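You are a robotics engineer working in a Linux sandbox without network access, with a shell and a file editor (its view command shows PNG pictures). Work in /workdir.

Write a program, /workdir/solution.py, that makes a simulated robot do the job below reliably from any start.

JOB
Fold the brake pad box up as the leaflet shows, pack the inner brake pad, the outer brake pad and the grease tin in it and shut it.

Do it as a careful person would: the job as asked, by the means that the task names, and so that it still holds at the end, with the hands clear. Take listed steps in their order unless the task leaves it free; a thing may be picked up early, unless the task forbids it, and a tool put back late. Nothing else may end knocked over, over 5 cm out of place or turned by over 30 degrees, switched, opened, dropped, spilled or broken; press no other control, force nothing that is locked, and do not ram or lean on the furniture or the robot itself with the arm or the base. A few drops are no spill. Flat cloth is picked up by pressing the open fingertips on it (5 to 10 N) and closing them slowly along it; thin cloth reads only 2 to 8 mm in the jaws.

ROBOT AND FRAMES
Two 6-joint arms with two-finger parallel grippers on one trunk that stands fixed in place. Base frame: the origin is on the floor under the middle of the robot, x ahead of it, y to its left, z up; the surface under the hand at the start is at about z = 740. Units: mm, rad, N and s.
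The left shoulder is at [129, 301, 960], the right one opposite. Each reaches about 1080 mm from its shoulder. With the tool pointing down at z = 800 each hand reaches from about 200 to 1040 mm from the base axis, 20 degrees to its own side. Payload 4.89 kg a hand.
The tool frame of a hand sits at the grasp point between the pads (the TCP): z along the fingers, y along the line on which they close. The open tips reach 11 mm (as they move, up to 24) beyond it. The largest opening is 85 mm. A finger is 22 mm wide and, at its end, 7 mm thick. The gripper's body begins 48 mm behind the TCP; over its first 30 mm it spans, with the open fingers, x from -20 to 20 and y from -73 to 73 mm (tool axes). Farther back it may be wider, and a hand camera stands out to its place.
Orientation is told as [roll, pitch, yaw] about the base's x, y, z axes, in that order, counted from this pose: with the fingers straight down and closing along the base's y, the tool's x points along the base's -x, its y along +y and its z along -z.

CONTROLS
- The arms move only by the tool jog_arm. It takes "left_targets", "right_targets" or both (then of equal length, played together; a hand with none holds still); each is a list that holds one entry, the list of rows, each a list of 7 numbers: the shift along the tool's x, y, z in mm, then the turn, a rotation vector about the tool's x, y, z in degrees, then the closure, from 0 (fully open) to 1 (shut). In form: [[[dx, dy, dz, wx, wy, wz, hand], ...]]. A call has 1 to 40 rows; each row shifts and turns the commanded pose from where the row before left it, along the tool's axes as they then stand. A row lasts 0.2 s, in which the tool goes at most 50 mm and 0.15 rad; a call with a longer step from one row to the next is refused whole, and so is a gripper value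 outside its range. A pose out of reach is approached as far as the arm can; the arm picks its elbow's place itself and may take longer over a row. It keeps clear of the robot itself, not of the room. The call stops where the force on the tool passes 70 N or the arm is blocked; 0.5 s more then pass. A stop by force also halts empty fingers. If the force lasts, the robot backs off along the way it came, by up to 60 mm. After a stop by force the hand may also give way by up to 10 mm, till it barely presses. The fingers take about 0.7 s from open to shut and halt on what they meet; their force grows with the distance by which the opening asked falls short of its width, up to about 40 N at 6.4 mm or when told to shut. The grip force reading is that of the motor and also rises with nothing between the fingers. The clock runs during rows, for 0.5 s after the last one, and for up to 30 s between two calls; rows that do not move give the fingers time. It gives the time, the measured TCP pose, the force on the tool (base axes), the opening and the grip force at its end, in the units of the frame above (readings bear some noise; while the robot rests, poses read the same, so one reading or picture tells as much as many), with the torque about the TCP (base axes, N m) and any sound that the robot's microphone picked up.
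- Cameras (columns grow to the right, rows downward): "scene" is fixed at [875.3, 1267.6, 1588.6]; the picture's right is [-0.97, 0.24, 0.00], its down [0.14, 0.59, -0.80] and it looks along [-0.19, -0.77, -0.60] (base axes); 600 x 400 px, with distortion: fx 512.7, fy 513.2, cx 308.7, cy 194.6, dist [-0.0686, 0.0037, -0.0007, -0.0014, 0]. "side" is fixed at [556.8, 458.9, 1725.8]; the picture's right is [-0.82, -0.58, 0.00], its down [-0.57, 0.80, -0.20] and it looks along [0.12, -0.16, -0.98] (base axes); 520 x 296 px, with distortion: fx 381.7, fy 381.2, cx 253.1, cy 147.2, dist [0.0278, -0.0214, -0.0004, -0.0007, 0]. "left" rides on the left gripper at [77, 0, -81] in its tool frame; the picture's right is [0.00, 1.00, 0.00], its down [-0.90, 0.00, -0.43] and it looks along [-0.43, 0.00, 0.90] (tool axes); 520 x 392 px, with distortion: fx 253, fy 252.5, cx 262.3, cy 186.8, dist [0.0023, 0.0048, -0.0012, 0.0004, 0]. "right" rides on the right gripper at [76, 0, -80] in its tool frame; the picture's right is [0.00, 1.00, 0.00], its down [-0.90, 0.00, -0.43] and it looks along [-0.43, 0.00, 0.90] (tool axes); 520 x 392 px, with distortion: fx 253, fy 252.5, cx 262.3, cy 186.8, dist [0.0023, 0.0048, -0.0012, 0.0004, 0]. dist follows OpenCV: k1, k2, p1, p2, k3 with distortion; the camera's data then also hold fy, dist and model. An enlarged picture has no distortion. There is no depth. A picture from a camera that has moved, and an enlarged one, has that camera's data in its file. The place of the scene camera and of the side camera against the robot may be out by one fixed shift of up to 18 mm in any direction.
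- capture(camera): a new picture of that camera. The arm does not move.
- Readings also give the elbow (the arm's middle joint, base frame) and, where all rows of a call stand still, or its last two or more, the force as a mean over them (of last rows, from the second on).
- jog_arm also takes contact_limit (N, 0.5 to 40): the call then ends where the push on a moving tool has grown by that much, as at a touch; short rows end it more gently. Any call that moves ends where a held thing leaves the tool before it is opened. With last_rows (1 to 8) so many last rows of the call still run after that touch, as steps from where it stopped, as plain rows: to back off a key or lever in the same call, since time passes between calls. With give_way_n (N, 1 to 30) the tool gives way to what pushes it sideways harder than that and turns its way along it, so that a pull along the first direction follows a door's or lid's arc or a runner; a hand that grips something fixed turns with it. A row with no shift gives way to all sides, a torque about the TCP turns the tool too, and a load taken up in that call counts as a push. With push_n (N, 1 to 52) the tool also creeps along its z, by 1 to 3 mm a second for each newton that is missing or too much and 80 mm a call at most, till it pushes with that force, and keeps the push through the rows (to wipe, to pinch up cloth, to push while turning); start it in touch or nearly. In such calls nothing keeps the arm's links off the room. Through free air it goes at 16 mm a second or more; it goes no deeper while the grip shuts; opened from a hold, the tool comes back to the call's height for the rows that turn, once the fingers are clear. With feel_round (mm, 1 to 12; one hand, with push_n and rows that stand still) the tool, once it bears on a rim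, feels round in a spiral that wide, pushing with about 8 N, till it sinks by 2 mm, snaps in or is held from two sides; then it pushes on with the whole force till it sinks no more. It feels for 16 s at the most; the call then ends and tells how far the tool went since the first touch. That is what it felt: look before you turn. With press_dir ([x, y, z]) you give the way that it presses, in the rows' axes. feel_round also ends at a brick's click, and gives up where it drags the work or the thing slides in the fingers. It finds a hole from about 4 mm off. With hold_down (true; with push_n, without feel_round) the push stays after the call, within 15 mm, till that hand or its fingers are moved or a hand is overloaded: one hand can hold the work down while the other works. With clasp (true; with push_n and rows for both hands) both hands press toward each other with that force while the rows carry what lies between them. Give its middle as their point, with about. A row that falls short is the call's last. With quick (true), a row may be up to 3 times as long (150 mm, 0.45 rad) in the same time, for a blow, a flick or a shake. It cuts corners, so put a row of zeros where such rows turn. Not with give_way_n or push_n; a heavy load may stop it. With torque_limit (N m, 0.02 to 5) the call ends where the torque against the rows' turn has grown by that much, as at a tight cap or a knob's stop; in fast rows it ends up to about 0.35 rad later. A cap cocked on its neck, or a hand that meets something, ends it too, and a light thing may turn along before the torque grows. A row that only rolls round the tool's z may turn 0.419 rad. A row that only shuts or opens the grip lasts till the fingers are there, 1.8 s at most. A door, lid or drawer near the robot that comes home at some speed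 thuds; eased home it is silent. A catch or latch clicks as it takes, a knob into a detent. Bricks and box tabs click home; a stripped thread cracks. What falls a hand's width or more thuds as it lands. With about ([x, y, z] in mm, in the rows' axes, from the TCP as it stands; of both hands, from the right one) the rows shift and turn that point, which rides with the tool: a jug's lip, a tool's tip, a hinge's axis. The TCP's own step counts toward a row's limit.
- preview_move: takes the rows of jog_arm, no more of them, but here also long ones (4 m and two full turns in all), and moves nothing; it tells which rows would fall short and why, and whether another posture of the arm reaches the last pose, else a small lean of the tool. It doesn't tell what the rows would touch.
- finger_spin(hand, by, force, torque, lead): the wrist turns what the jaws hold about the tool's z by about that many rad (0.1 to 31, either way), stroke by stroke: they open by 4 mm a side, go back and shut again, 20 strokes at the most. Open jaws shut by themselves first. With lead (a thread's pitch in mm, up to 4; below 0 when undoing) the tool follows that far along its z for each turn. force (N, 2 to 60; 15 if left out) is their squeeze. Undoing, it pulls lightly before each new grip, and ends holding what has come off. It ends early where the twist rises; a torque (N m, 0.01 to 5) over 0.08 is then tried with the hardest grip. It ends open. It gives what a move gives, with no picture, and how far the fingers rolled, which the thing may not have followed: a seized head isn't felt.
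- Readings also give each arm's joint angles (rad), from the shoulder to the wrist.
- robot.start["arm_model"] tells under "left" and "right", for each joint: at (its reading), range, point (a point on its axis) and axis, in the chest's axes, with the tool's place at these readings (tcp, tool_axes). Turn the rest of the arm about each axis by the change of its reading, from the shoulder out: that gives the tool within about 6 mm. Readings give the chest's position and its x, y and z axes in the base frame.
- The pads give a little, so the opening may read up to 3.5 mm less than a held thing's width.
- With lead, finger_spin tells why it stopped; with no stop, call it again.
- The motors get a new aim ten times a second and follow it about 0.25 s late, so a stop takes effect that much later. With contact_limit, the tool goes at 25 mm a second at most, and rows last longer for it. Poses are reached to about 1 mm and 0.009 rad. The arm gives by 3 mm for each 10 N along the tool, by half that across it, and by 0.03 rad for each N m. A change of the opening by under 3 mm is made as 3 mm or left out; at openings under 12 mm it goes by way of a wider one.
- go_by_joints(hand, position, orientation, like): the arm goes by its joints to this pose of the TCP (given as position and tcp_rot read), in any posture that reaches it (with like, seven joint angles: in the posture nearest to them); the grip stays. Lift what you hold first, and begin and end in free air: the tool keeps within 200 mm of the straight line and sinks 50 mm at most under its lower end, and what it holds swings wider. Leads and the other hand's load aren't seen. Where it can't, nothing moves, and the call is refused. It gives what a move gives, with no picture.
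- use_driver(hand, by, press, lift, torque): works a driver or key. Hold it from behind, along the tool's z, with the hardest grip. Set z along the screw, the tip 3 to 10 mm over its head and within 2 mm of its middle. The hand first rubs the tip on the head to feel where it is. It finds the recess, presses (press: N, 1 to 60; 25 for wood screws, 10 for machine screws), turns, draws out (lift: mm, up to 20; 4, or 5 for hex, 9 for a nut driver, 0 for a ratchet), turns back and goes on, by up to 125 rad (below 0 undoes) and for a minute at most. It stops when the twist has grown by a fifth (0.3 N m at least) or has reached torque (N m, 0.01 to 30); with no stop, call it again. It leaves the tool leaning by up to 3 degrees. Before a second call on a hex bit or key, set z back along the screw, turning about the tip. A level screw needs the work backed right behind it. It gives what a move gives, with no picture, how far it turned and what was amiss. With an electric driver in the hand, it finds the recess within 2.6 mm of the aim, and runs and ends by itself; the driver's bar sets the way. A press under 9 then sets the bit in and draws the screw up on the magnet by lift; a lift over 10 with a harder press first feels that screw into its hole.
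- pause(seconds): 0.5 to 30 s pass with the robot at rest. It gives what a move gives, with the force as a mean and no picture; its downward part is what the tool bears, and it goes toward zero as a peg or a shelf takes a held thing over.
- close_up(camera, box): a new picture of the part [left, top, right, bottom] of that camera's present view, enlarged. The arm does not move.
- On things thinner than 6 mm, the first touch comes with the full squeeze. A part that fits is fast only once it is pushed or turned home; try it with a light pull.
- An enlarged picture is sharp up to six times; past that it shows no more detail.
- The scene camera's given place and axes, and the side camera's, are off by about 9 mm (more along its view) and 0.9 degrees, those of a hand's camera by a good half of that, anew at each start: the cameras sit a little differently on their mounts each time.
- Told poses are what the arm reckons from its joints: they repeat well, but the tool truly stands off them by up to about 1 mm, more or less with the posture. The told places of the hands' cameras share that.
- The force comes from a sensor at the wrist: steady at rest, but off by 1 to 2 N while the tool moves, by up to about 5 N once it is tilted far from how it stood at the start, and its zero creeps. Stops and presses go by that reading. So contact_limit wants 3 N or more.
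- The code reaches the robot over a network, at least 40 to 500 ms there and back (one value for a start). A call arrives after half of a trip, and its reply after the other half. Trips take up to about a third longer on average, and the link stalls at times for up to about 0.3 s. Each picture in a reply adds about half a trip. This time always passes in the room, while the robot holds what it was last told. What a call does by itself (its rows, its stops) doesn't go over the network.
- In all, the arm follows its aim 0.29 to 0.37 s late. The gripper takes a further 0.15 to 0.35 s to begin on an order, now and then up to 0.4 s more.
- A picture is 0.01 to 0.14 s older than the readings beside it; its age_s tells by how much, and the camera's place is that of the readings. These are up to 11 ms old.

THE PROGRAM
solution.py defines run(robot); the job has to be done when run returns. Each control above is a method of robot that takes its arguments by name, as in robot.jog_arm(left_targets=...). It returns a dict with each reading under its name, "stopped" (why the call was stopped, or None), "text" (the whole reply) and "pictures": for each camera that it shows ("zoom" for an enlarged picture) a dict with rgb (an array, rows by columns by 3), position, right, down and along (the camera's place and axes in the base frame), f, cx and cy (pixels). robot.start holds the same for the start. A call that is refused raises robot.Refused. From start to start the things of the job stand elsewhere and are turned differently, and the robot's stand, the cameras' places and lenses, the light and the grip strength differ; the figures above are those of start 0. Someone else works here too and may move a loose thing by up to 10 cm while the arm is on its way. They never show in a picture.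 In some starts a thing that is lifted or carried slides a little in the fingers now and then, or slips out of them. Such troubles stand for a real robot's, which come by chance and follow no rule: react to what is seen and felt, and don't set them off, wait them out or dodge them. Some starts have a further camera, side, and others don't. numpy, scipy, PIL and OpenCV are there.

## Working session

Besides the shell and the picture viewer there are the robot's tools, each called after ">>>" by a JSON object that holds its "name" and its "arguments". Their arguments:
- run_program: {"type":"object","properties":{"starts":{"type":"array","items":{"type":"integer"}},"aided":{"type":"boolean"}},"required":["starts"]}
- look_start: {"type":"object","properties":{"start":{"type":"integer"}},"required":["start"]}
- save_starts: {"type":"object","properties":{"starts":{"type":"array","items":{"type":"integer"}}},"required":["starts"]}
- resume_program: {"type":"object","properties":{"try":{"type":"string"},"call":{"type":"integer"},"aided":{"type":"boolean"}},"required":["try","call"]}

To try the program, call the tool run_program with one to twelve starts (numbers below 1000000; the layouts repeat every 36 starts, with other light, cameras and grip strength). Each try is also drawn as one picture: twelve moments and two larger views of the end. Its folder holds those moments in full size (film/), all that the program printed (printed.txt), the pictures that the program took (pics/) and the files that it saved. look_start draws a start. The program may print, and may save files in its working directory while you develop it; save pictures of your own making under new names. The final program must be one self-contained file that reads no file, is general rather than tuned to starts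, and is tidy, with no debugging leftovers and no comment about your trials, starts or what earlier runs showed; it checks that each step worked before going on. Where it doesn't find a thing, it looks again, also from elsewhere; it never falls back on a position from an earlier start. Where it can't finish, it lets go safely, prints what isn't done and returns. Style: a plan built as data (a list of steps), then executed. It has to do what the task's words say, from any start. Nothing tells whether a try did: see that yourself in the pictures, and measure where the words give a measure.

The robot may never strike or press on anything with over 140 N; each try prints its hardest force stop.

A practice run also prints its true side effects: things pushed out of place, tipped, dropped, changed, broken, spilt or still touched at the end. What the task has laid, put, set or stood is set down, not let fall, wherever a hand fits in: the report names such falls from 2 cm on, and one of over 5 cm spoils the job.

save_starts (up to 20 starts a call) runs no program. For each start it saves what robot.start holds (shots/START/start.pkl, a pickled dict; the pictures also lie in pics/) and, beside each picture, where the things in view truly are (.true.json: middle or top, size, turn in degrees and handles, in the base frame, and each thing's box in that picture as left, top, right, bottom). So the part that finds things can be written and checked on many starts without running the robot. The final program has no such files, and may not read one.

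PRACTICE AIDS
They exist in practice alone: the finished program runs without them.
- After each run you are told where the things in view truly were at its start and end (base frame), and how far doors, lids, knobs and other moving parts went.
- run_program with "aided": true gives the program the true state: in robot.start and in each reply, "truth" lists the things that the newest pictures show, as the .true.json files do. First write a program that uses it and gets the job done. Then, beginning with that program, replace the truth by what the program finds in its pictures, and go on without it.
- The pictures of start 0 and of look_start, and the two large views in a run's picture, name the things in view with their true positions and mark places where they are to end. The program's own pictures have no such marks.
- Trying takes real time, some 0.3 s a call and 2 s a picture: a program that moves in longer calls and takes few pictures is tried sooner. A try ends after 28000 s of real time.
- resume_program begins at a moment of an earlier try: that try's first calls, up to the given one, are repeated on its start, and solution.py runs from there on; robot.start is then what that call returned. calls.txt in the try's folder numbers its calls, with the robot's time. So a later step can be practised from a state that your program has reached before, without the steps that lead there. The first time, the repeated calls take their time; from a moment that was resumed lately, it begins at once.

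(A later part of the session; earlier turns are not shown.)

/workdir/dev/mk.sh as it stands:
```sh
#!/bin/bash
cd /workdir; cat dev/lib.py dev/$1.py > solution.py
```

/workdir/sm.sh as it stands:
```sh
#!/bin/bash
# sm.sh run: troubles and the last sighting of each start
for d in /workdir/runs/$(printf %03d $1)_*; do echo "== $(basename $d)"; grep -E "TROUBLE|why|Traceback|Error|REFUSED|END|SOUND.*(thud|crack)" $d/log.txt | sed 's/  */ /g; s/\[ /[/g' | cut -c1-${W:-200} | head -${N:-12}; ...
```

>>> {"name": "run_program", "arguments": {"starts": [13,15,16,17,18,19,20,21], "aided": true}}

```text
start 13: the program ran to its end; ended at 1248 s after 506 calls; force stops 0; side effects: none; picture: runs/074_start13/film.png
truly, at the start (base frame, mm): brake pad box middle [845.0, -110.0, 741.0], turned 54.0 degrees; inner brake pad middle [810.0, -348.0, 749.0], turned -6.0 degrees; brake pad box inside top [844.0, -109.0, 743.0], turned 54.0 degrees; outer brake pad middle [605.0, -348.0, 749.0], turned -28.0 degrees; grease tin middle [471.0, -256.0, 749.0], turned -102.0 degrees; box leaflet middle [702.0, -527.0, 873.0], turned -179.0 degrees; brake pad box lid flap middle [624.0, 48.0, 741.0], turned to 0.0 degrees (shut 90.0, open 0.0); brake pad box lid middle [694.0, -2.0, 741.0], turned to -0.0 degrees (shut 90.0, open 0.0); brake pad box left lid wing middle [631.0, -84.0, 741.0], turned to 0.0 degrees (shut 90.0, open 0.0); brake pad box right lid wing middle [751.0, 84.0, 741.0], turned to 0.0 degrees (shut 90.0, open 0.0); brake pad box back wall middle [767.0, -54.0, 741.0], turned to -0.0 degrees (shut 90.0, open 0.0); brake pad box left back ear middle [702.0, -147.0, 741.0], turned to 0.0 degrees (shut 90.0, open 0.0); brake pad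 box right back ear middle [834.0, 37.0, 741.0], turned to 0.0 degrees (shut 90.0, open 0.0); brake pad box left side middle [779.0, -202.0, 741.0], turned to 0.0 degrees (shut 90.0, open 0.0)
truly, at the end (base frame, mm): brake pad box middle [581.0, -215.0, 741.0], turned 51.0 degrees; inner brake pad middle [549.0, -251.0, 752.0], turned -39.0 degrees; brake pad box inside top [580.0, -214.0, 743.0], turned 51.0 degrees; outer brake pad middle [609.0, -174.0, 752.0], turned -40.0 degrees; grease tin middle [580.0, -212.0, 752.0], turned -109.0 degrees; brake pad box left lid wing middle [523.0, -278.0, 766.0], turned to 94.7 degrees (shut 90.0, open 0.0); brake pad box left side middle [524.0, -285.0, 763.0], turned to 91.2 degrees (shut 90.0, open 0.0); brake pad box left back ear middle [484.0, -221.0, 762.0], turned to 89.4 degrees (shut 90.0, open 0.0); brake pad box left front ear middle [596.0, -309.0, 762.0], turned to 89.6 degrees (shut 90.0, open 0.0); brake pad box lid middle [576.0, -210.0, 783.0], turned to 94.3 degrees (shut 90.0, open 0.0); brake pad box back wall middle [523.0, -167.0, 763.0], turned to 87.2 degrees (shut 90.0, open 0.0); brake pad box wall top middle [636.0, -260.0, 785.0], turned to 89.6 degrees (shut 90.0, open 0.0); brake pad box lid flap middle [630.0, -255.0, 764.0], turned to 85.2 degrees (shut 90.0, open 0.0); brake pad box inner wall middle [633.0, -257.0, 763.0], turned to 89.5 degrees (shut 90.0, open 0.0); brake pad box front wall middle [639.0, -262.0, 763.0], turned to 89.3 degrees (shut 90.0, open 0.0)
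truly, parts that move: brake pad box lid flap turns from 90 (shut) to 0 (open) degrees: 0 at the start, 0 to 95.7 on the way, 85.2 at the end; brake pad box lid turns from 90 (shut) to 0 (open) degrees: -0 at the start, -0.2 to 94.3 on the way, 94.3 at the end; brake pad box left lid wing turns from 90 (shut) to 0 (open) degrees: 0 at the start, 0 to 172 on the way, 94.7 at the end; brake pad box right lid wing turns from 90 (shut) to 0 (open) degrees: 0 at the start, 0 to 172 on the way, 95.2 at the end; brake pad box back wall turns from 90 (shut) to 0 (open) degrees: -0 at the start, -0.3 to 90.6 on the way, 87.2 at the end; brake pad box left back ear turns from 90 (shut) to 0 (open) degrees: 0 at the start, -78.4 to 156.8 on the way, 89.4 at the end; brake pad box right back ear turns from 90 (shut) to 0 (open) degrees: 0 at the start, -78.9 to 157 on the way, 89.4 at the end; brake pad box left side turns from 90 (shut) to 0 (open) degrees: 0 at the start, 0 to 160.6 on the way, 91.2 at the end
The box is folded, packed and shut.

start 15: the program ran to its end; ended at 1195 s after 462 calls; force stops 0; side effects: none; picture: runs/074_start15/film.png
truly, at the start (base frame, mm): brake pad box middle [668.0, 269.0, 741.0], turned 145.0 degrees; inner brake pad middle [912.0, 292.0, 749.0], turned -51.0 degrees; brake pad box inside top [667.0, 268.0, 743.0], turned 145.0 degrees; outer brake pad middle [1003.0, 392.0, 749.0], turned 23.0 degrees; grease tin middle [679.0, -12.0, 749.0], turned 9.0 degrees; brake pad box right side middle [576.0, 334.0, 741.0], turned to 0.0 degrees (shut 90.0, open 0.0); brake pad box right front ear middle [632.0, 414.0, 741.0], turned to -0.0 degrees (shut 90.0, open 0.0); brake pad box lid flap middle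 [511.0, 47.0, 741.0], turned to 0.0 degrees (shut 90.0, open 0.0); brake pad box right back ear middle [521.0, 256.0, 741.0], turned to 0.0 degrees (shut 90.0, open 0.0); brake pad box left lid wing middle [643.0, 55.0, 741.0], turned to 0.0 degrees (shut 90.0, open 0.0); brake pad box lid middle [561.0, 117.0, 741.0], turned to 0.0 degrees (shut 90.0, open 0.0); brake pad box front wall middle [723.0, 347.0, 741.0], turned to -0.0 degrees (shut 90.0, open 0.0); brake pad box wall top middle [738.0, 367.0, 741.0], turned to -0.0 degrees (shut 90.0, open 0.0); brake pad box inner wall middle [752.0, 387.0, 741.0], turned to 0.0 degrees (shut 90.0, open 0.0); brake pad box back wall middle [613.0, 191.0, 741.0], turned to -0.0 degrees (shut 90.0, open 0.0); brake pad box left back ear middle [705.0, 126.0, 741.0], turned to 0.0 degrees (shut 90.0, open 0.0)
truly, at the end (base frame, mm): brake pad box middle [670.0, 304.0, 741.0], turned 171.0 degrees; inner brake pad middle [719.0, 294.0, 752.0], turned -100.0 degrees; brake pad box inside top [670.0, 303.0, 743.0], turned 171.0 degrees; outer brake pad middle [621.0, 309.0, 752.0], turned 80.0 degrees; grease tin middle [670.0, 302.0, 752.0], turned 0.0 degrees; brake pad box right side middle [580.0, 319.0, 763.0], turned to 90.9 degrees (shut 90.0, open 0.0); brake pad box right lid wing middle [585.0, 313.0, 765.0], turned to 95.1 degrees (shut 90.0, open 0.0); brake pad box right front ear middle [618.0, 385.0, 763.0], turned to 89.6 degrees (shut 90.0, open 0.0); brake pad box wall top middle [681.0, 375.0, 785.0], turned to 89.1 degrees (shut 90.0, open 0.0)
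truly, parts that move: brake pad box right side turns from 90 (shut) to 0 (open) degrees: 0 at the start, 0 to 161 on the way, 90.9 at the end; brake pad box right front ear turns from 90 (shut) to 0 (open) degrees: -0 at the start, -78.9 to 156.8 on the way, 89.6 at the end; brake pad box lid flap turns from 90 (shut) to 0 (open) degrees: 0 at the start, 0 to 95.3 on the way, 84.3 at the end; brake pad box right back ear turns from 90 (shut) to 0 (open) degrees: 0 at the start, -78.9 to 156.2 on the way, 89.4 at the end; brake pad box left lid wing turns from 90 (shut) to 0 (open) degrees: 0 at the start, 0 to 172 on the way, 94.4 at the end; brake pad box lid turns from 90 (shut) to 0 (open) degrees: 0 at the start, -0.2 to 95.2 on the way, 95.2 at the end; brake pad box front wall turns from 90 (shut) to 0 (open) degrees: -0 at the start, -0.1 to 90.6 on the way, 89.3 at the end; brake pad box wall top turns from 90 (shut) to 0 (open) degrees: -0 at the start, -0 to 99 on the way, 89.1 at the end
The box is folded, packed and shut.

start 16: the program ran to its end; ended at 1300 s after 503 calls; force stops 0; side effects: none; picture: runs/074_start16/film.png
truly, at the start (base frame, mm): brake pad box middle [695.0, 360.0, 741.0], turned -56.0 degrees; inner brake pad middle [991.0, 360.0, 749.0], turned -78.0 degrees; brake pad box inside top [697.0, 361.0, 743.0], turned -56.0 degrees; outer brake pad middle [868.0, 212.0, 749.0], turned 118.0 degrees; grease tin middle [602.0, 103.0, 749.0], turned -29.0 degrees; brake pad box left side middle [632.0, 454.0, 741.0], turned to 0.0 degrees (shut 90.0, open 0.0); brake pad box left front ear middle [551.0, 399.0, 741.0], turned to -0.0 degrees (shut 90.0, open 0.0); brake pad box right front ear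 middle [677.0, 212.0, 741.0], turned to -0.0 degrees (shut 90.0, open 0.0); brake pad box left back ear middle [711.0, 507.0, 741.0], turned to 0.0 degrees (shut 90.0, open 0.0); box leaflet middle [927.0, 31.0, 873.0], turned -135.0 degrees; brake pad box inner wall middle [575.0, 279.0, 741.0], turned to 0.0 degrees (shut 90.0, open 0.0); brake pad box left lid wing middle [794.0, 552.0, 741.0], turned to 0.0 degrees (shut 90.0, open 0.0); brake pad box wall top middle [595.0, 293.0, 741.0], turned to -0.0 degrees (shut 90.0, open 0.0); brake pad box front wall middle [616.0, 307.0, 741.0], turned to -0.0 degrees (shut 90.0, open 0.0); brake pad box back wall middle [775.0, 414.0, 741.0], turned to -0.0 degrees (shut 90.0, open 0.0)
truly, at the end (base frame, mm): brake pad box middle [558.0, 180.0, 741.0], turned -54.0 degrees; inner brake pad middle [533.0, 224.0, 752.0], turned -145.0 degrees; brake pad box inside top [559.0, 181.0, 743.0], turned -54.0 degrees; outer brake pad middle [589.0, 145.0, 752.0], turned 33.0 degrees; grease tin middle [561.0, 183.0, 752.0], turned -21.0 degrees; brake pad box left side middle [504.0, 254.0, 763.0], turned to 90.5 degrees (shut 90.0, open 0.0); brake pad box left lid wing middle [512.0, 252.0, 765.0], turned to 93.8 degrees (shut 90.0, open 0.0); brake pad box left back ear middle [576.0, 275.0, 763.0], turned to 89.4 degrees (shut 90.0, open 0.0); brake pad box left front ear middle [463.0, 191.0, 763.0], turned to 89.6 degrees (shut 90.0, open 0.0)
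truly, parts that move: brake pad box left side turns from 90 (shut) to 0 (open) degrees: 0 at the start, 0 to 161.1 on the way, 90.5 at the end; brake pad box left front ear turns from 90 (shut) to 0 (open) degrees: -0 at the start, -78.9 to 158.9 on the way, 89.6 at the end; brake pad box right front ear turns from 90 (shut) to 0 (open) degrees: -0 at the start, -78.9 to 156.4 on the way, 89.6 at the end; brake pad box left back ear turns from 90 (shut) to 0 (open) degrees: 0 at the start, -78.9 to 157.2 on the way, 89.4 at the end; brake pad box inner wall turns from 90 (shut) to 0 (open) degrees: 0 at the start, 0 to 99.3 on the way, 91.4 at the end; brake pad box left lid wing turns from 90 (shut) to 0 (open) degrees: 0 at the start, 0 to 172 on the way, 93.8 at the end; brake pad box wall top turns from 90 (shut) to 0 (open) degrees: -0 at the start, -0 to 98.8 on the way, 87.6 at the end; brake pad box front wall turns from 90 (shut) to 0 (open) degrees: -0 at the start, -0.1 to 90.6 on the way, 89.3 at the end
pack the inner brake pad: stopped in row 15 (left hand): the held thing left the tool; the commanded pose is now the measured one
The box is folded, packed and shut.

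start 17: the program ran to its end; ended at 1168 s after 492 calls; force stops 0; side effects: none; picture: runs/074_start17/film.png
truly, at the start (base frame, mm): brake pad box middle [715.0, 361.0, 741.0], turned 144.0 degrees; inner brake pad middle [1007.0, 308.0, 749.0], turned 5.0 degrees; brake pad box inside top [714.0, 360.0, 743.0], turned 144.0 degrees; outer brake pad middle [778.0, 76.0, 749.0], turned 62.0 degrees; grease tin middle [641.0, -9.0, 749.0], turned -85.0 degrees; brake pad box right back ear middle [568.0, 350.0, 741.0], turned to 0.0 degrees (shut 90.0, open 0.0); brake pad box right side middle [623.0, 427.0, 741.0], turned to 0.0 degrees (shut 90.0, open 0.0); brake pad box lid flap middle [556.0, 140.0, 741.0], turned to 0.0 degrees (shut 90.0, open 0.0); brake pad box right lid wing middle [521.0, 268.0, 741.0], turned to 0.0 degrees (shut 90.0, open 0.0); brake pad box left lid wing middle [689.0, 148.0, 741.0], turned to 0.0 degrees (shut 90.0, open 0.0); brake pad box right front ear middle [680.0, 507.0, 741.0], turned to -0.0 degrees (shut 90.0, open 0.0); brake pad box back wall middle [659.0, 284.0, 741.0], turned to -0.0 degrees (shut 90.0, open 0.0); brake pad box lid middle [607.0, 210.0, 741.0], turned to 0.0 degrees (shut 90.0, open 0.0); brake pad box front wall middle [771.0, 439.0, 741.0], turned to -0.0 degrees (shut 90.0, open 0.0)
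truly, at the end (base frame, mm): brake pad box middle [574.0, 189.0, 741.0], turned 146.0 degrees; inner brake pad middle [613.0, 162.0, 752.0], turned 54.0 degrees; brake pad box inside top [573.0, 188.0, 743.0], turned 146.0 degrees; outer brake pad middle [530.0, 213.0, 752.0], turned 55.0 degrees; grease tin middle [570.0, 187.0, 752.0], turned -90.0 degrees; brake pad box right side middle [498.0, 241.0, 763.0], turned to 90.6 degrees (shut 90.0, open 0.0); brake pad box right lid wing middle [501.0, 234.0, 768.0], turned to 94.8 degrees (shut 90.0, open 0.0); brake pad box right front ear middle [561.0, 284.0, 763.0], turned to 89.6 degrees (shut 90.0, open 0.0); brake pad box wall top middle [614.0, 248.0, 785.0], turned to 89.4 degrees (shut 90.0, open 0.0)
truly, parts that move: brake pad box right back ear turns from 90 (shut) to 0 (open) degrees: 0 at the start, -78.9 to 156.4 on the way, 89.4 at the end; brake pad box right side turns from 90 (shut) to 0 (open) degrees: 0 at the start, 0 to 161 on the way, 90.6 at the end; brake pad box lid flap turns from 90 (shut) to 0 (open) degrees: 0 at the start, 0 to 95.8 on the way, 86.3 at the end; brake pad box right lid wing turns from 90 (shut) to 0 (open) degrees: 0 at the start, 0 to 172 on the way, 94.8 at the end; brake pad box left lid wing turns from 90 (shut) to 0 (open) degrees: 0 at the start, 0 to 172 on the way, 93 at the end; brake pad box right front ear turns from 90 (shut) to 0 (open) degrees: -0 at the start, -78.9 to 156.9 on the way, 89.6 at the end; brake pad box back wall turns from 90 (shut) to 0 (open) degrees: -0 at the start, -0.3 to 90.6 on the way, 87.1 at the end; brake pad box lid turns from 90 (shut) to 0 (open) degrees: 0 at the start, -0.2 to 93.1 on the way, 93.1 at the end
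The box is folded, packed and shut.

start 18: the program ran to its end; ended at 1091 s after 467 calls; force stops 0; side effects: none; picture: runs/074_start18/film.png
truly, at the start (base frame, mm): brake pad box middle [682.0, 307.0, 741.0], turned 142.0 degrees; inner brake pad middle [919.0, 407.0, 749.0], turned -101.0 degrees; brake pad box inside top [681.0, 305.0, 743.0], turned 142.0 degrees; outer brake pad middle [864.0, 205.0, 749.0], turned 141.0 degrees; grease tin middle [803.0, 113.0, 749.0], turned -11.0 degrees; brake pad box right back ear middle [534.0, 302.0, 741.0], turned to 0.0 degrees (shut 90.0, open 0.0); brake pad box right side middle [593.0, 376.0, 741.0], turned to 0.0 degrees (shut 90.0, open 0.0); brake pad box right lid wing middle [484.0, 222.0, 741.0], turned to 0.0 degrees (shut 90.0, open 0.0); brake pad box right front ear middle [654.0, 453.0, 741.0], turned to -0.0 degrees (shut 90.0, open 0.0); brake pad box lid flap middle [514.0, 92.0, 741.0], turned to 0.0 degrees (shut 90.0, open 0.0); brake pad box left lid wing middle [646.0, 94.0, 741.0], turned to 0.0 degrees (shut 90.0, open 0.0); brake pad box back wall middle [623.0, 231.0, 741.0], turned to -0.0 degrees (shut 90.0, open 0.0); brake pad box lid middle [567.0, 160.0, 741.0], turned to 0.0 degrees (shut 90.0, open 0.0); brake pad box front wall middle [741.0, 382.0, 741.0], turned to -0.0 degrees (shut 90.0, open 0.0); brake pad box wall top middle [756.0, 401.0, 741.0], turned to -0.0 degrees (shut 90.0, open 0.0); brake pad box left back ear middle [712.0, 162.0, 741.0], turned to 0.0 degrees (shut 90.0, open 0.0)
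truly, at the end (base frame, mm): brake pad box middle [588.0, 204.0, 741.0], turned 132.0 degrees; inner brake pad middle [620.0, 166.0, 752.0], turned -138.0 degrees; brake pad box inside top [586.0, 203.0, 743.0], turned 132.0 degrees; outer brake pad middle [554.0, 240.0, 752.0], turned -137.0 degrees; grease tin middle [586.0, 203.0, 752.0], turned 1.0 degrees; brake pad box right side middle [526.0, 272.0, 763.0], turned to 90.0 degrees (shut 90.0, open 0.0); brake pad box right lid wing middle [526.0, 265.0, 767.0], turned to 93.8 degrees (shut 90.0, open 0.0); brake pad box right front ear middle [597.0, 300.0, 763.0], turned to 89.5 degrees (shut 90.0, open 0.0)
truly, parts that move: brake pad box right back ear turns from 90 (shut) to 0 (open) degrees: 0 at the start, -78.9 to 156.1 on the way, 89.3 at the end; brake pad box right side turns from 90 (shut) to 0 (open) degrees: 0 at the start, 0 to 161 on the way, 90 at the end; brake pad box right lid wing turns from 90 (shut) to 0 (open) degrees: 0 at the start, 0 to 172 on the way, 93.8 at the end; brake pad box right front ear turns from 90 (shut) to 0 (open) degrees: -0 at the start, -78.9 to 154.5 on the way, 89.5 at the end; brake pad box lid flap turns from 90 (shut) to 0 (open) degrees: 0 at the start, 0 to 95.5 on the way, 85.3 at the end; brake pad box left lid wing turns from 90 (shut) to 0 (open) degrees: 0 at the start, 0 to 172 on the way, 92.7 at the end; brake pad box back wall turns from 90 (shut) to 0 (open) degrees: -0 at the start, -0.3 to 90.6 on the way, 87.2 at the end; brake pad box lid turns from 90 (shut) to 0 (open) degrees: 0 at the start, -0.2 to 94.2 on the way, 94.2 at the end
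pack the outer brake pad: stopped in row 6 (left hand): the force on the tool changed by as much as was asked; the commanded pose now lies on the row's line, as far along as the tool got
The box is folded, packed and shut.

start 19: the program ran to its end; ended at 1282 s after 494 calls; force stops 0; side effects: none; picture: runs/074_start19/film.png
truly, at the start (base frame, mm): brake pad box middle [687.0, 287.0, 741.0], turned 150.0 degrees; inner brake pad middle [1021.0, 310.0, 749.0], turned 23.0 degrees; brake pad box inside top [686.0, 286.0, 743.0], turned 150.0 degrees; outer brake pad middle [902.0, 201.0, 749.0], turned 71.0 degrees; grease tin middle [815.0, 119.0, 749.0], turned 3.0 degrees; brake pad box lid flap middle [550.0, 52.0, 741.0], turned to 0.0 degrees (shut 90.0, open 0.0); brake pad box lid middle [593.0, 126.0, 741.0], turned to 0.0 degrees (shut 90.0, open 0.0); brake pad box left lid wing middle [681.0, 72.0, 741.0], turned to 0.0 degrees (shut 90.0, open 0.0); brake pad box right front ear middle [638.0, 429.0, 741.0], turned to -0.0 degrees (shut 90.0, open 0.0); brake pad box right side middle [589.0, 344.0, 741.0], turned to 0.0 degrees (shut 90.0, open 0.0); brake pad box right lid wing middle [502.0, 176.0, 741.0], turned to 0.0 degrees (shut 90.0, open 0.0); brake pad box back wall middle [638.0, 205.0, 741.0], turned to -0.0 degrees (shut 90.0, open 0.0); brake pad box left back ear middle [736.0, 148.0, 741.0], turned to 0.0 degrees (shut 90.0, open 0.0); box leaflet middle [880.0, -50.0, 873.0], turned -134.0 degrees; brake pad box wall top middle [747.0, 392.0, 741.0], turned to -0.0 degrees (shut 90.0, open 0.0); brake pad box inner wall middle [760.0, 413.0, 741.0], turned to 0.0 degrees (shut 90.0, open 0.0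)
truly, at the end (base frame, mm): brake pad box middle [606.0, 158.0, 741.0], turned 149.0 degrees; inner brake pad middle [647.0, 131.0, 752.0], turned 58.0 degrees; brake pad box inside top [605.0, 157.0, 743.0], turned 149.0 degrees; outer brake pad middle [563.0, 180.0, 752.0], turned 59.0 degrees; grease tin middle [606.0, 155.0, 752.0], turned 2.0 degrees; brake pad box right side middle [528.0, 205.0, 763.0], turned to 91.5 degrees (shut 90.0, open 0.0); brake pad box right front ear middle [588.0, 252.0, 762.0], turned to 89.6 degrees (shut 90.0, open 0.0); brake pad box right lid wing middle [531.0, 198.0, 767.0], turned to 95.3 degrees (shut 90.0, open 0.0)
truly, parts that move: brake pad box lid flap turns from 90 (shut) to 0 (open) degrees: 0 at the start, 0 to 95.2 on the way, 85.5 at the end; brake pad box lid turns from 90 (shut) to 0 (open) degrees: 0 at the start, -0.2 to 94 on the way, 94 at the end; brake pad box left lid wing turns from 90 (shut) to 0 (open) degrees: 0 at the start, 0 to 172 on the way, 94 at the end; brake pad box right front ear turns from 90 (shut) to 0 (open) degrees: -0 at the start, -78.9 to 158.4 on the way, 89.6 at the end; brake pad box right side turns from 90 (shut) to 0 (open) degrees: 0 at the start, 0 to 161 on the way, 91.5 at the end; brake pad box right lid wing turns from 90 (shut) to 0 (open) degrees: 0 at the start, 0 to 172 on the way, 95.3 at the end; brake pad box back wall turns from 90 (shut) to 0 (open) degrees: -0 at the start, -0.3 to 90.6 on the way, 87.2 at the end; brake pad box left back ear turns from 90 (shut) to 0 (open) degrees: 0 at the start, -78.9 to 157.1 on the way, 89.4 at the end
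pack the outer brake pad: the outer brake pad isn't in the jaws
The box is folded, packed and shut.

start 20: the program ran to its end; ended at 1396 s after 499 calls; force stops 0; side effects: none; picture: runs/074_start20/film.png
truly, at the start (base frame, mm): brake pad box middle [605.0, 320.0, 741.0], turned -78.0 degrees; inner brake pad middle [931.0, 350.0, 749.0], turned -68.0 degrees; brake pad box inside top [607.0, 321.0, 743.0], turned -78.0 degrees; outer brake pad middle [726.0, 108.0, 749.0], turned -31.0 degrees; grease tin middle [649.0, 58.0, 749.0], turned 142.0 degrees; brake pad box left front ear middle [486.0, 410.0, 741.0], turned to -0.0 degrees (shut 90.0, open 0.0); brake pad box front wall middle [512.0, 300.0, 741.0], turned to -0.0 degrees (shut 90.0, open 0.0); brake pad box left side middle [582.0, 431.0, 741.0], turned to 0.0 degrees (shut 90.0, open 0.0); brake pad box wall top middle [488.0, 295.0, 741.0], turned to -0.0 degrees (shut 90.0, open 0.0); brake pad box inner wall middle [464.0, 290.0, 741.0], turned to 0.0 degrees (shut 90.0, open 0.0); brake pad box right front ear middle [534.0, 189.0, 741.0], turned to -0.0 degrees (shut 90.0, open 0.0); brake pad box left back ear middle [675.0, 451.0, 741.0], turned to 0.0 degrees (shut 90.0, open 0.0); brake pad box back wall middle [699.0, 341.0, 741.0], turned to -0.0 degrees (shut 90.0, open 0.0); brake pad box right side middle [629.0, 210.0, 741.0], turned to 0.0 degrees (shut 90.0, open 0.0); brake pad box right back ear middle [722.0, 230.0, 741.0], turned to 0.0 degrees (shut 90.0, open 0.0); brake pad box left lid wing middle [769.0, 461.0, 741.0], turned to 0.0 degrees (shut 90.0, open 0.0)
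truly, at the end (base frame, mm): brake pad box middle [470.0, 115.0, 741.0], turned -74.0 degrees; inner brake pad middle [461.0, 164.0, 752.0], turned 16.0 degrees; brake pad box inside top [471.0, 115.0, 743.0], turned -74.0 degrees; outer brake pad middle [486.0, 68.0, 752.0], turned 16.0 degrees; grease tin middle [474.0, 118.0, 752.0], turned 122.0 degrees; brake pad box left side middle [445.0, 202.0, 763.0], turned to 91.5 degrees (shut 90.0, open 0.0); brake pad box left lid wing middle [451.0, 198.0, 765.0], turned to 96.3 degrees (shut 90.0, open 0.0)
truly, parts that move: brake pad box left front ear turns from 90 (shut) to 0 (open) degrees: -0 at the start, -78.9 to 155.4 on the way, 89.6 at the end; brake pad box front wall turns from 90 (shut) to 0 (open) degrees: -0 at the start, -0.1 to 90.6 on the way, 89.3 at the end; brake pad box left side turns from 90 (shut) to 0 (open) degrees: 0 at the start, 0 to 161.1 on the way, 91.5 at the end; brake pad box wall top turns from 90 (shut) to 0 (open) degrees: -0 at the start, -0 to 99.1 on the way, 88 at the end; brake pad box inner wall turns from 90 (shut) to 0 (open) degrees: 0 at the start, 0 to 98.7 on the way, 91 at the end; brake pad box right front ear turns from 90 (shut) to 0 (open) degrees: -0 at the start, -78.9 to 157.7 on the way, 89.6 at the end; brake pad box left back ear turns from 90 (shut) to 0 (open) degrees: 0 at the start, -78.9 to 156.7 on the way, 89.4 at the end; brake pad box back wall turns from 90 (shut) to 0 (open) degrees: -0 at the start, -0.3 to 90.6 on the way, 87.3 at the end
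slide the blank within reach: stopped in row 6 (left hand): the force on the tool changed by as much as was asked; the commanded pose now lies on the row's line, as far along as the tool got
slide the blank within reach: stopped in row 8 (left hand): the held thing left the tool; the commanded pose is now the measured one
slide the blank within reach: stopped in row 6 (left hand): the held thing left the tool; the commanded pose is now the measured one
The box is folded, packed and shut.

start 21: the program ran to its end; ended at 1300 s after 505 calls; force stops 0; side effects: none; picture: runs/074_start21/film.png
truly, at the start (base frame, mm): brake pad box middle [781.0, 398.0, 741.0], turned -20.0 degrees; inner brake pad middle [1004.0, 342.0, 749.0], turned -13.0 degrees; brake pad box inside top [782.0, 399.0, 743.0], turned -20.0 degrees; outer brake pad middle [782.0, 158.0, 749.0], turned 161.0 degrees; grease tin middle [591.0, -3.0, 749.0], turned 23.0 degrees; brake pad box left side middle [675.0, 437.0, 741.0], turned to 0.0 degrees (shut 90.0, open 0.0); box leaflet middle [891.0, 6.0, 873.0], turned -135.0 degrees; brake pad box left back ear middle [709.0, 526.0, 741.0], turned to 0.0 degrees (shut 90.0, open 0.0); brake pad box left front ear middle [641.0, 346.0, 741.0], turned to -0.0 degrees (shut 90.0, open 0.0); brake pad box left lid wing middle [750.0, 611.0, 741.0], turned to 0.0 degrees (shut 90.0, open 0.0)
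truly, at the end (base frame, mm): brake pad box middle [581.0, 163.0, 741.0], turned -25.0 degrees; inner brake pad middle [539.0, 187.0, 752.0], turned 64.0 degrees; brake pad box inside top [582.0, 165.0, 743.0], turned -25.0 degrees; outer brake pad middle [627.0, 145.0, 752.0], turned -116.0 degrees; grease tin middle [582.0, 166.0, 752.0], turned 29.0 degrees; brake pad box left back ear middle [550.0, 255.0, 762.0], turned to 89.4 degrees (shut 90.0, open 0.0); brake pad box left lid wing middle [505.0, 203.0, 768.0], turned to 95.2 degrees (shut 90.0, open 0.0); brake pad box left side middle [499.0, 201.0, 763.0], turned to 91.3 degrees (shut 90.0, open 0.0)
truly, parts that move: brake pad box left side turns from 90 (shut) to 0 (open) degrees: 0 at the start, 0 to 161 on the way, 91.3 at the end; brake pad box left back ear turns from 90 (shut) to 0 (open) degrees: 0 at the start, -78.9 to 156.6 on the way, 89.4 at the end; brake pad box left front ear turns from 90 (shut) to 0 (open) degrees: -0 at the start, -78.9 to 156.5 on the way, 89.6 at the end; brake pad box left lid wing turns from 90 (shut) to 0 (open) degrees: 0 at the start, 0 to 172 on the way, 95.2 at the end; brake pad box right front ear turns from 90 (shut) to 0 (open) degrees: -0 at the start, -78.9 to 156.8 on the way, 89.6 at the end; brake pad box inner wall turns from 90 (shut) to 0 (open) degrees: 0 at the start, 0 to 99.4 on the way, 90.8 at the end; brake pad box wall top turns from 90 (shut) to 0 (open) degrees: -0 at the start, -0 to 99 on the way, 88.3 at the end; brake pad box front wall turns from 90 (shut) to 0 (open) degrees: -0 at the start, -0.1 to 90.6 on the way, 89.3 at the end
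The box is folded, packed and shut.
```

```bash
cd /workdir; N=6 ./sm.sh 74 | cut -c1-200
```

```text
== 074_start13
[506 1248] END cpu 35
[505 1242] see share 1.00 moved 3.0 box [ 581.6 -213.9] 50.7 err [1.2 0.2] -0.3 | fw=90/89? wt=90/90 iw=90/90 bw=89/87 lid=91/94 flap=85/85 ls=93/91 lfe=87/90 lbe=87/89 lw=97/95 rs=95/91? rfe=89/90? r
== 074_start15
[462 1195] END cpu 43
[461 1190] see share 0.99 moved 1.1 box [670.3 304.6] 171.1 err [-0.2 -0.6] 0.1 | fw=90/89? wt=90/89 iw=90/90 bw=88/87 lid=90/95 flap=85/84 ls=94/91 lfe=88/90? lbe=87/89 lw=96/94 rs=95/91 rfe=87/90? r
== 074_start16
[412 1068] SOUND heard: thud
[412 1068] TROUBLE stopped in row 15 (left hand): the held thing left the tool; the comma ['<lambda>', 'pack', 'travel', 'follow', 'play']
[412 1068] why ['stopped in row 15 (left hand): the held thing left the tool; the commanded pose is now the measured one'] gap [359.]
[503 1300] END cpu 40
[502 1295] see share 1.00 moved 1.1 box [557.2 179.7] 305.5 err [-0.2 -0.8] -0.5 | fw=90/89 wt=90/88 iw=90/91 bw=88/87? lid=92/95 flap=85/84 ls=93/90 lfe=91/90 lbe=91/89 lw=98/94 rs=94/91? rfe=87/90 r
== 074_start17
[492 1168] END cpu 37
[491 1164] see share 0.99 moved 2.5 box [572.1 188.5] 145.6 err [1.3 1.4] -0.4 | fw=92/89? wt=90/89 iw=90/90 bw=95/87 lid=84/93 flap=84/86 ls=93/91 lfe=87/90 lbe=87/89 lw=94/93 rs=96/91? rfe=87/90? rb
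== 074_start18
[401 941] TROUBLE stopped in row 6 (left hand): the force on the tool changed by as much ['pack', 'pick_up', 'approach', 'go', 'play']
[401 941] why ["stopped in row 6 (left hand): the force on the tool changed by as much as was asked; the commanded pose now lies on the row's line, as far along as the tool got"] gap [448.]
[467 1091] END cpu 31
[466 1087] see share 1.00 moved 3.4 box [589.1 204.1] 132.3 err [-0.7 -0.8] 0.3 | fw=91/89 wt=90/90 iw=90/89 bw=89/87 lid=91/94 flap=85/85 ls=95/91? lfe=91/90? lbe=84/89 lw=94/93? rs=96/90 rfe=88/90 r
== 074_start19
[415 1087] TROUBLE the outer brake pad isn't in the jaws ['run', 'carry_out', 'carry_out', '<lambda>', 'pack', 'pick_up']
[494 1282] END cpu 30
[493 1278] see share 0.99 moved 2.2 box [605.9 156.5] 149.4 err [-0.7 1.3] 0.4 | fw=90/89? wt=90/89 iw=90/90? bw=93/87 lid=87/94 flap=85/86 ls=90/92 lfe=87/90 lbe=87/89 lw=95/94 rs=96/92? rfe=92/90? r
== 074_start20
[18 39] TROUBLE stopped in row 6 (left hand): the force on the tool changed by as much ['clear_away', 'pick_up', 'approach', 'go', 'play']
[18 39] why ["stopped in row 6 (left hand): the force on the tool changed by as much as was asked; the commanded pose now lies on the row's line, as far along as the tool got"] gap [418.]
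[34 77] TROUBLE stopped in row 8 (left hand): the held thing left the tool; the comman ['clear_away', 'set_down', 'travel', 'follow', 'play']
[34 77] why ['stopped in row 8 (left hand): the held thing left the tool; the commanded pose is now the measured one'] gap [242.]
[46 108] TROUBLE stopped in row 6 (left hand): the held thing left the tool; the comman ['clear_away', 'set_down', 'travel', 'follow', 'play']
[46 108] why ['stopped in row 6 (left hand): the held thing left the tool; the commanded pose is now the measured one'] gap [204.]
[498 1389] see share 0.99 moved 0.7 box [468.8 115.1] 285.3 err [-0.4 -1.1] -0.7 | fw=90/89? wt=90/88 iw=90/91? bw=90/87 lid=89/95 flap=85/84 ls=94/92 lfe=92/90? lbe=88/89 lw=99/96 rs=94/90 rfe=87/90 
== 074_start21
[505 1300] END cpu 38
[504 1294] see share 1.00 moved 2.7 box [582.1 162.1] 335.3 err [ 1.4 -0.3] 0.3 | fw=90/89? wt=90/88 iw=90/91? bw=92/87 lid=87/93 flap=84/86 ls=97/91 lfe=89/90 lbe=88/89 lw=97/95 rs=94/91 rfe=92/90? r
```

```bash
cd /workdir; ls; wc -l src/*.py; cat mk.sh; ls runs | tail -20
```

```text
dev
exp.sh
lg.sh
mk.sh
pics
runs
shots
sm.sh
solution.py
src
st.sh
start0
tmp
x.sh
   151 src/a_base.py
   115 src/b_box.py
   305 src/c_see.py
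   201 src/d_folds.py
   471 src/e_plan.py
   103 src/f_arms.py
   655 src/g_job.py
   119 src/z_dev.py
  2120 total
#!/bin/bash
# mk.sh final | mk.sh [stop_step] [run_dir step]
cd /workdir
if [ "$1" = final ]; then cat src/[a-g]_*.py > solution.py; exit; fi
python - "$@" <<'PY'
import sys,glob,pickle
s=''.join(open(f).read() for f in sorted(glob.glob('src/[a-g]_*.py')))+open('src/z_dev.py').read()
x=''
if len(sys.argv)>1 and sys.argv[1]!='-': x+=f'_STOP = {sys.argv[1]}\n'
if len(sys.argv)>3:
    rr=sys.argv[2].split("_"); d=glob.glob(f"runs/{int(rr[0]):03d}_"+("start"+rr[1] if rr[1:] else "*"))[0]; a=sys.argv[3]; st=pickle.load(open(f'{d}/cap{int(a[1:]):03d}.pkl','rb'))['state'] if a[0]=='c' else pickle.load(open(f'{d}/state{int(a):02d}.pkl','rb')); x+=f'_RESUME = {st!r}\n'; print(d,'call',st['n'])
open('solution.py','w').write(s.replace('#@@\n',x))
PY
python -c "import solution"
070_start6
070_start7
070_start8
070_start9
071_start5
072_start5
073_start11
073_start12
073_start13
073_start14
073_start15
073_start8
074_start13
074_start15
074_start16
074_start17
074_start18
074_start19
074_start20
074_start21
```

```bash
cd /workdir; cat src/a_base.py src/b_box.py
```

```text
"""Fold the brake pad box, pack the two pads and the grease tin, and shut it.

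Lengths are in mm, angles in degrees. A hand's pose is (tip, R): the point where the shut
fingers end, and the tool's axes. The box frame has its origin on the table under the middle
of the box's floor, y towards the lid and z up.
"""
import contextlib
import itertools
from collections import namedtuple

import cv2
import numpy as np
from scipy.optimize import least_squares
from scipy.spatial import cKDTree
from scipy.spatial.transform import Rotation

X, Y, Z = np.eye(3)
HANDS = ('left', 'right')
OTHER = {'left': 'right', 'right': 'left'}
SIGN = {'left': 1, 'right': -1}
TOOL_DOWN = np.diag([-1., 1., -1.])
TABLE_Z = 740.
TIP = 24.
FINGER = 11.
FULL_OPENING = 85.2


class Trouble(Exception):
    """A step can't go on the way it was planned."""


# ---------------------------------------------------------------- geometry

def vec(*parts):
    return np.array(parts, float)


def unit(v):
    return v / np.linalg.norm(v)


def sin(deg):
    return np.sin(np.radians(deg))


def cos(deg):
    return np.cos(np.radians(deg))


def heading(deg):
    return vec(cos(deg), sin(deg), 0)


def bearing(v):
    return np.degrees(np.arctan2(v[1], v[0]))


def wrap(deg):
    return (deg + 180) % 360 - 180


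def spin(turn):
    """The rotation by a vector whose length is in degrees."""
    return cv2.Rodrigues(np.radians(turn))[0]


def turn_of(R):
    return np.degrees(Rotation.from_matrix(R).as_rotvec())


def tool(camera_side, lean_to=None, lean=0):
    """Axes of a tool that points down, with its x to camera_side and its wrist leant over."""
    R = np.column_stack([camera_side, np.cross(camera_side, Z), -Z])
    return spin(np.cross(Z, lean_to) * lean) @ R if lean else R


def stack(poses):
    return np.array([p[0] for p in poses]), np.array([p[1] for p in poses])


def resting_on(point, R):
    """The pose in which the lowest corner of the shut fingers touches the point."""
    return point + R[:, :2] @ (vec(FINGER, 7) * np.clip(R[2, :2] * 10, -1, 1)), R


def finger_shortfall(opening):
    """How far the fingertips stay behind the tip point at this opening."""
    return 57 - np.sqrt(57.5 ** 2 - (37 - (FULL_OPENING - opening) / 2) ** 2)


# ---------------------------------------------------------------- the arms' shape

# Balls that cover the gripper: tool x, tool y, height over the tip, radius.
GRIPPER = np.array([
    (0, 0, 13, 13), (0, 0, 32, 15), (0, 17, 56, 18), (0, -17, 56, 18), (0, 44, 90, 20),
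    (0, -44, 90, 20), (0, 0, 88, 22), (0, 28, 116, 22), (0, -28, 116, 22), (-38, 0, 127, 22),
    (82, 0, 127, 26), (52, 0, 152, 14), (0, 0, 150, 41), (0, 0, 188, 41), (0, 0, 226, 41)], float)
LINK_RADII = vec(42, 42, 42, 42, 46, 42, 42, 42, 42, 42, 44, 48, 63, 60, 66, 52, 52, 52, 52, 62)
RADII = np.concatenate([GRIPPER[:, 3], LINK_RADII])
JOINT_STIFFNESS = vec(2000, 2000, 2000, 500, 500, 500)


def gripper_balls(tips, Rs):
    return tips[:, None] + np.einsum('nij,kj->nki', Rs, GRIPPER[:, :3] * (1, 1, -1))


class Posture:
    """Where an arm's joints and links lie for a row of hand poses."""

    def __init__(self, hand, tips, Rs):
        s = SIGN[hand]
        self.z = z = Rs[:, :, 2]
        self.wrist = wrist = tips - 266 * z
        self.shoulder = shoulder = vec(60, 420 * s, 960) + 0 * tips
        out = wrist - shoulder
        radius = np.maximum(np.hypot(out[:, 0], out[:, 1]), 135)
        pan = np.arctan2(out[:, 1], out[:, 0]) + s * np.arcsin(134 / radius)
        ahead = np.stack([np.cos(pan), np.sin(pan), 0 * pan], 1)
        self.across = across = s * np.cross(ahead, Z)
        bend = -s * np.cross(z, across)
        self.bend = bend = bend / np.linalg.norm(bend, axis=1, keepdims=True)
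        self.knuckle = knuckle = wrist - 100 * bend
        far, high = ((knuckle - shoulder) * ahead).sum(1), knuckle[:, 2] - 960
        span = np.hypot(far, high)
        fold = np.arccos(np.clip((span ** 2 - 425 ** 2 - 392 ** 2) / (2 * 425 * 392), -1, 1))
        rise = np.arctan2(far, high) - np.arctan2(392 * np.sin(fold), 425 + 392 * np.cos(fold))
        self.elbow = elbow = shoulder + 425 * (np.sin(rise)[:, None] * ahead + np.cos(rise)[:, None] * Z)
        self.pan = np.degrees(pan)
        self.roll = roll = np.degrees(np.arctan2((Rs[:, :, 1] * bend).sum(1), -(Rs[:, :, 0] * bend).sum(1)))
        self.slack = np.minimum.reduce([2 * (812 - span), far - 170, 5 * (172 - abs(roll))])
        fore, upper = knuckle - 130 * across, elbow + 138 * across
        links = [wrist + 8 * z, wrist - 22 * z, wrist + 20 * bend, wrist - 50 * bend, knuckle + 20 * across,
                 knuckle - 50 * across, fore - 20 * across]
        links += [fore + (elbow - fore) * k for k in (.15, .32, .49, .66, .83)]
        links += [elbow, elbow + 80 * across, upper + 10 * across]
        links += [upper + (shoulder - elbow) * k for k in (.2, .4, .6, .8, 1)]
        self.balls = np.concatenate([gripper_balls(tips, Rs), np.stack(links, 1)], 1)

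    def compliance(self):
        """How far the tip gives for each newton, in the first of the poses."""
        z, tip = self.z[0], self.wrist[0] + 266 * self.z[0]
        axes = ((Z, self.shoulder), (self.across[0], self.shoulder), (self.across[0], self.elbow),
                (self.across[0], self.knuckle), (self.bend[0], self.wrist), (z, self.wrist))
        J = np.array([np.cross(axis, tip - point[0]) for axis, point in axes]).T
        return .85 * (J / JOINT_STIFFNESS @ J.T / 1000 + .17 * np.eye(3) + .13 * np.outer(z, z))


def gaps(a, ra, b, rb):
    """Smallest gap between each set of balls in a and the balls b."""
    d2 = (a * a).sum(-1)[..., None] + (b * b).sum(-1) - 2 * a @ b.T
    return (np.sqrt(np.maximum(d2, 0)) - ra[:, None] - rb).min((-1, -2))


# ---------------------------------------------------------------- the shapes of the box and the things

CARD = 3.
Panel = namedtuple('Panel', 'parent hinge out outline')


def both_halves(half):
    return half + [(-x, y) for x, y in reversed(half)]


def flat_panels():
    """Every panel of the flat blank: what it hangs on, its crease and its outline."""
    panels = {
        'floor': Panel(None, (0, 0), Y, both_halves([(91.5, -74), (91.5, 74)])),
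        'front wall': Panel('floor', (0, -74), -Y, both_halves([(93, -117), (93, -78), (91.5, -74)])),
        'wall top': Panel('front wall', (0, -117), -Y, both_halves([(88.5, -124), (89, -117)])),
        'inner wall': Panel('wall top', (0, -124), -Y, both_halves(
            [(32, -164), (35, -167), (65, -167), (68, -164), (85.2, -164), (88.5, -124)])),
        'back wall': Panel('floor', (0, 74), Y, both_halves([(91.5, 74), (91.5, 117)])),
        'lid': Panel('back wall', (0, 117), Y, both_halves([(87, 117), (87, 255)])),
        'flap': Panel('lid', (0, 255), Y, both_halves([(81.5, 255), (70.5, 289.5)])),
    }
    for s, name in ((-1, 'left '), (1, 'right ')):
        for part, parent, hinge, out, outline in (
                ('side', 'floor', (91.5, 0), s * X, [(91.5, -70.7), (134.5, -70.7), (134.5, 70.7), (91.5, 70.7)]),
                ('front ear', name + 'side', (0, -70.7), -Y,
                 [(94.5, -126), (121.5, -126), (132.3, -106), (132.3, -70.7), (94.5, -70.7)]),
                ('back ear', name + 'side', (0, 70.7), Y,
                 [(94.5, 70.7), (132.3, 70.7), (132.3, 100), (122, 120), (94.5, 120)]),
                ('wing', 'lid', (87, 0), s * X, [(87, 122), (94, 124), (100, 128), (107.5, 135.5), (115.4, 148),
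                                                 (121.7, 161), (121.7, 234), (87, 248)])):
            panels[name + part] = Panel(parent, (s * hinge[0], hinge[1]), out, [(s * x, y) for x, y in outline[::s]])
    return panels


PANELS = flat_panels()
FLAT = {name: 0. for name in PANELS}
SIDE_NAME = {-1: 'left ', 1: 'right '}


def rim(outline, spacing):
    """Points along a counter-clockwise outline, with its direction at each."""
    points, along = [], []
    for a, b in zip(np.array(outline, float), np.roll(outline, -1, 0)):
        n = max(1, round(np.linalg.norm(b - a) / spacing))
        points += [a + (b - a) * (i + .5) / n for i in range(n)]
        along += [unit(b - a)] * n
    return np.array(points), np.array(along)


def raised(points, z):
    points = np.asarray(points, float)
    return np.concatenate([points, np.full(points.shape[:-1] + (1,), float(z))], -1)


def fold(angles):
    """For each panel (R, t) that takes its flat points to where they are at these crease angles."""
    frames = {'floor': (np.eye(3), np.zeros(3))}
    for name, panel in PANELS.items():
        if panel.parent:
            R, t = frames[panel.parent]
            turn, hinge = spin(vec(panel.out[1], -panel.out[0], 0) * angles[name]), vec(*panel.hinge, CARD / 2)
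            frames[name] = R @ turn, R @ (hinge - turn @ hinge) + t
    return frames


def card_points(angles):
    """Points that outline the folded card in the box frame, for keeping clear of it."""
    return np.concatenate([raised(rim(PANELS[name].outline, 14)[0], CARD / 2) @ R.T + t
                           for name, (R, t) in fold(angles).items()])


class Place(namedtuple('Place', 'origin yaw')):
    """A frame that stands upright on the table."""

    @property
    def axes(self):
        c, s = cos(self.yaw), sin(self.yaw)
        return np.array([[c, -s, 0], [s, c, 0], [0, 0, 1]])

    def to_base(self, points):
        return self.origin + points @ self.axes.T

    def to_local(self, points):
        return (points - self.origin) @ self.axes

    def pose(self, local):
        return (self.to_base(local[0]), self.axes @ local[1]) + tuple(local[2:])

    def moved(self, dx, dy, turn=0):
        return Place(self.origin + (dx, dy, 0), self.yaw + turn)


def slab(outline, low, high):
    return np.concatenate([raised(outline, low), raised(outline, high)])


def placed(parts, place, angles=None):
    """The points of each slab in the base frame; angles are those of the box's creases."""
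    if angles is None:
        return [place.to_base(points) for points in parts.values()]
    return [place.to_base(parts[name] @ R.T + t) for name, (R, t) in fold(angles).items()]


THING_HEIGHT = 18.
BOX = {name: slab(panel.outline, 0, CARD) for name, panel in PANELS.items()}
RIMS = {name: np.stack([raised(points, 0), raised(points, CARD), raised(points + along, 0)], 1)
        for name, panel in PANELS.items() for points, along in [rim(panel.outline, 7)]}
PAD = {'lining': slab(both_halves([(34, -21), (43, -8), (43, 8), (34, 21)]), 0, THING_HEIGHT),
       'lugs': slab(both_halves([(54, -7), (54, 7)]), 0, 6)}
TIN = {'lid': slab([23 * heading(t)[:2] for t in range(0, 360, 15)], 0, THING_HEIGHT)}
INNER, OUTER, GREASE = 'inner brake pad', 'outer brake pad', 'grease tin'
SOLIDS = {INNER: PAD, OUTER: PAD, GREASE: TIN}
```

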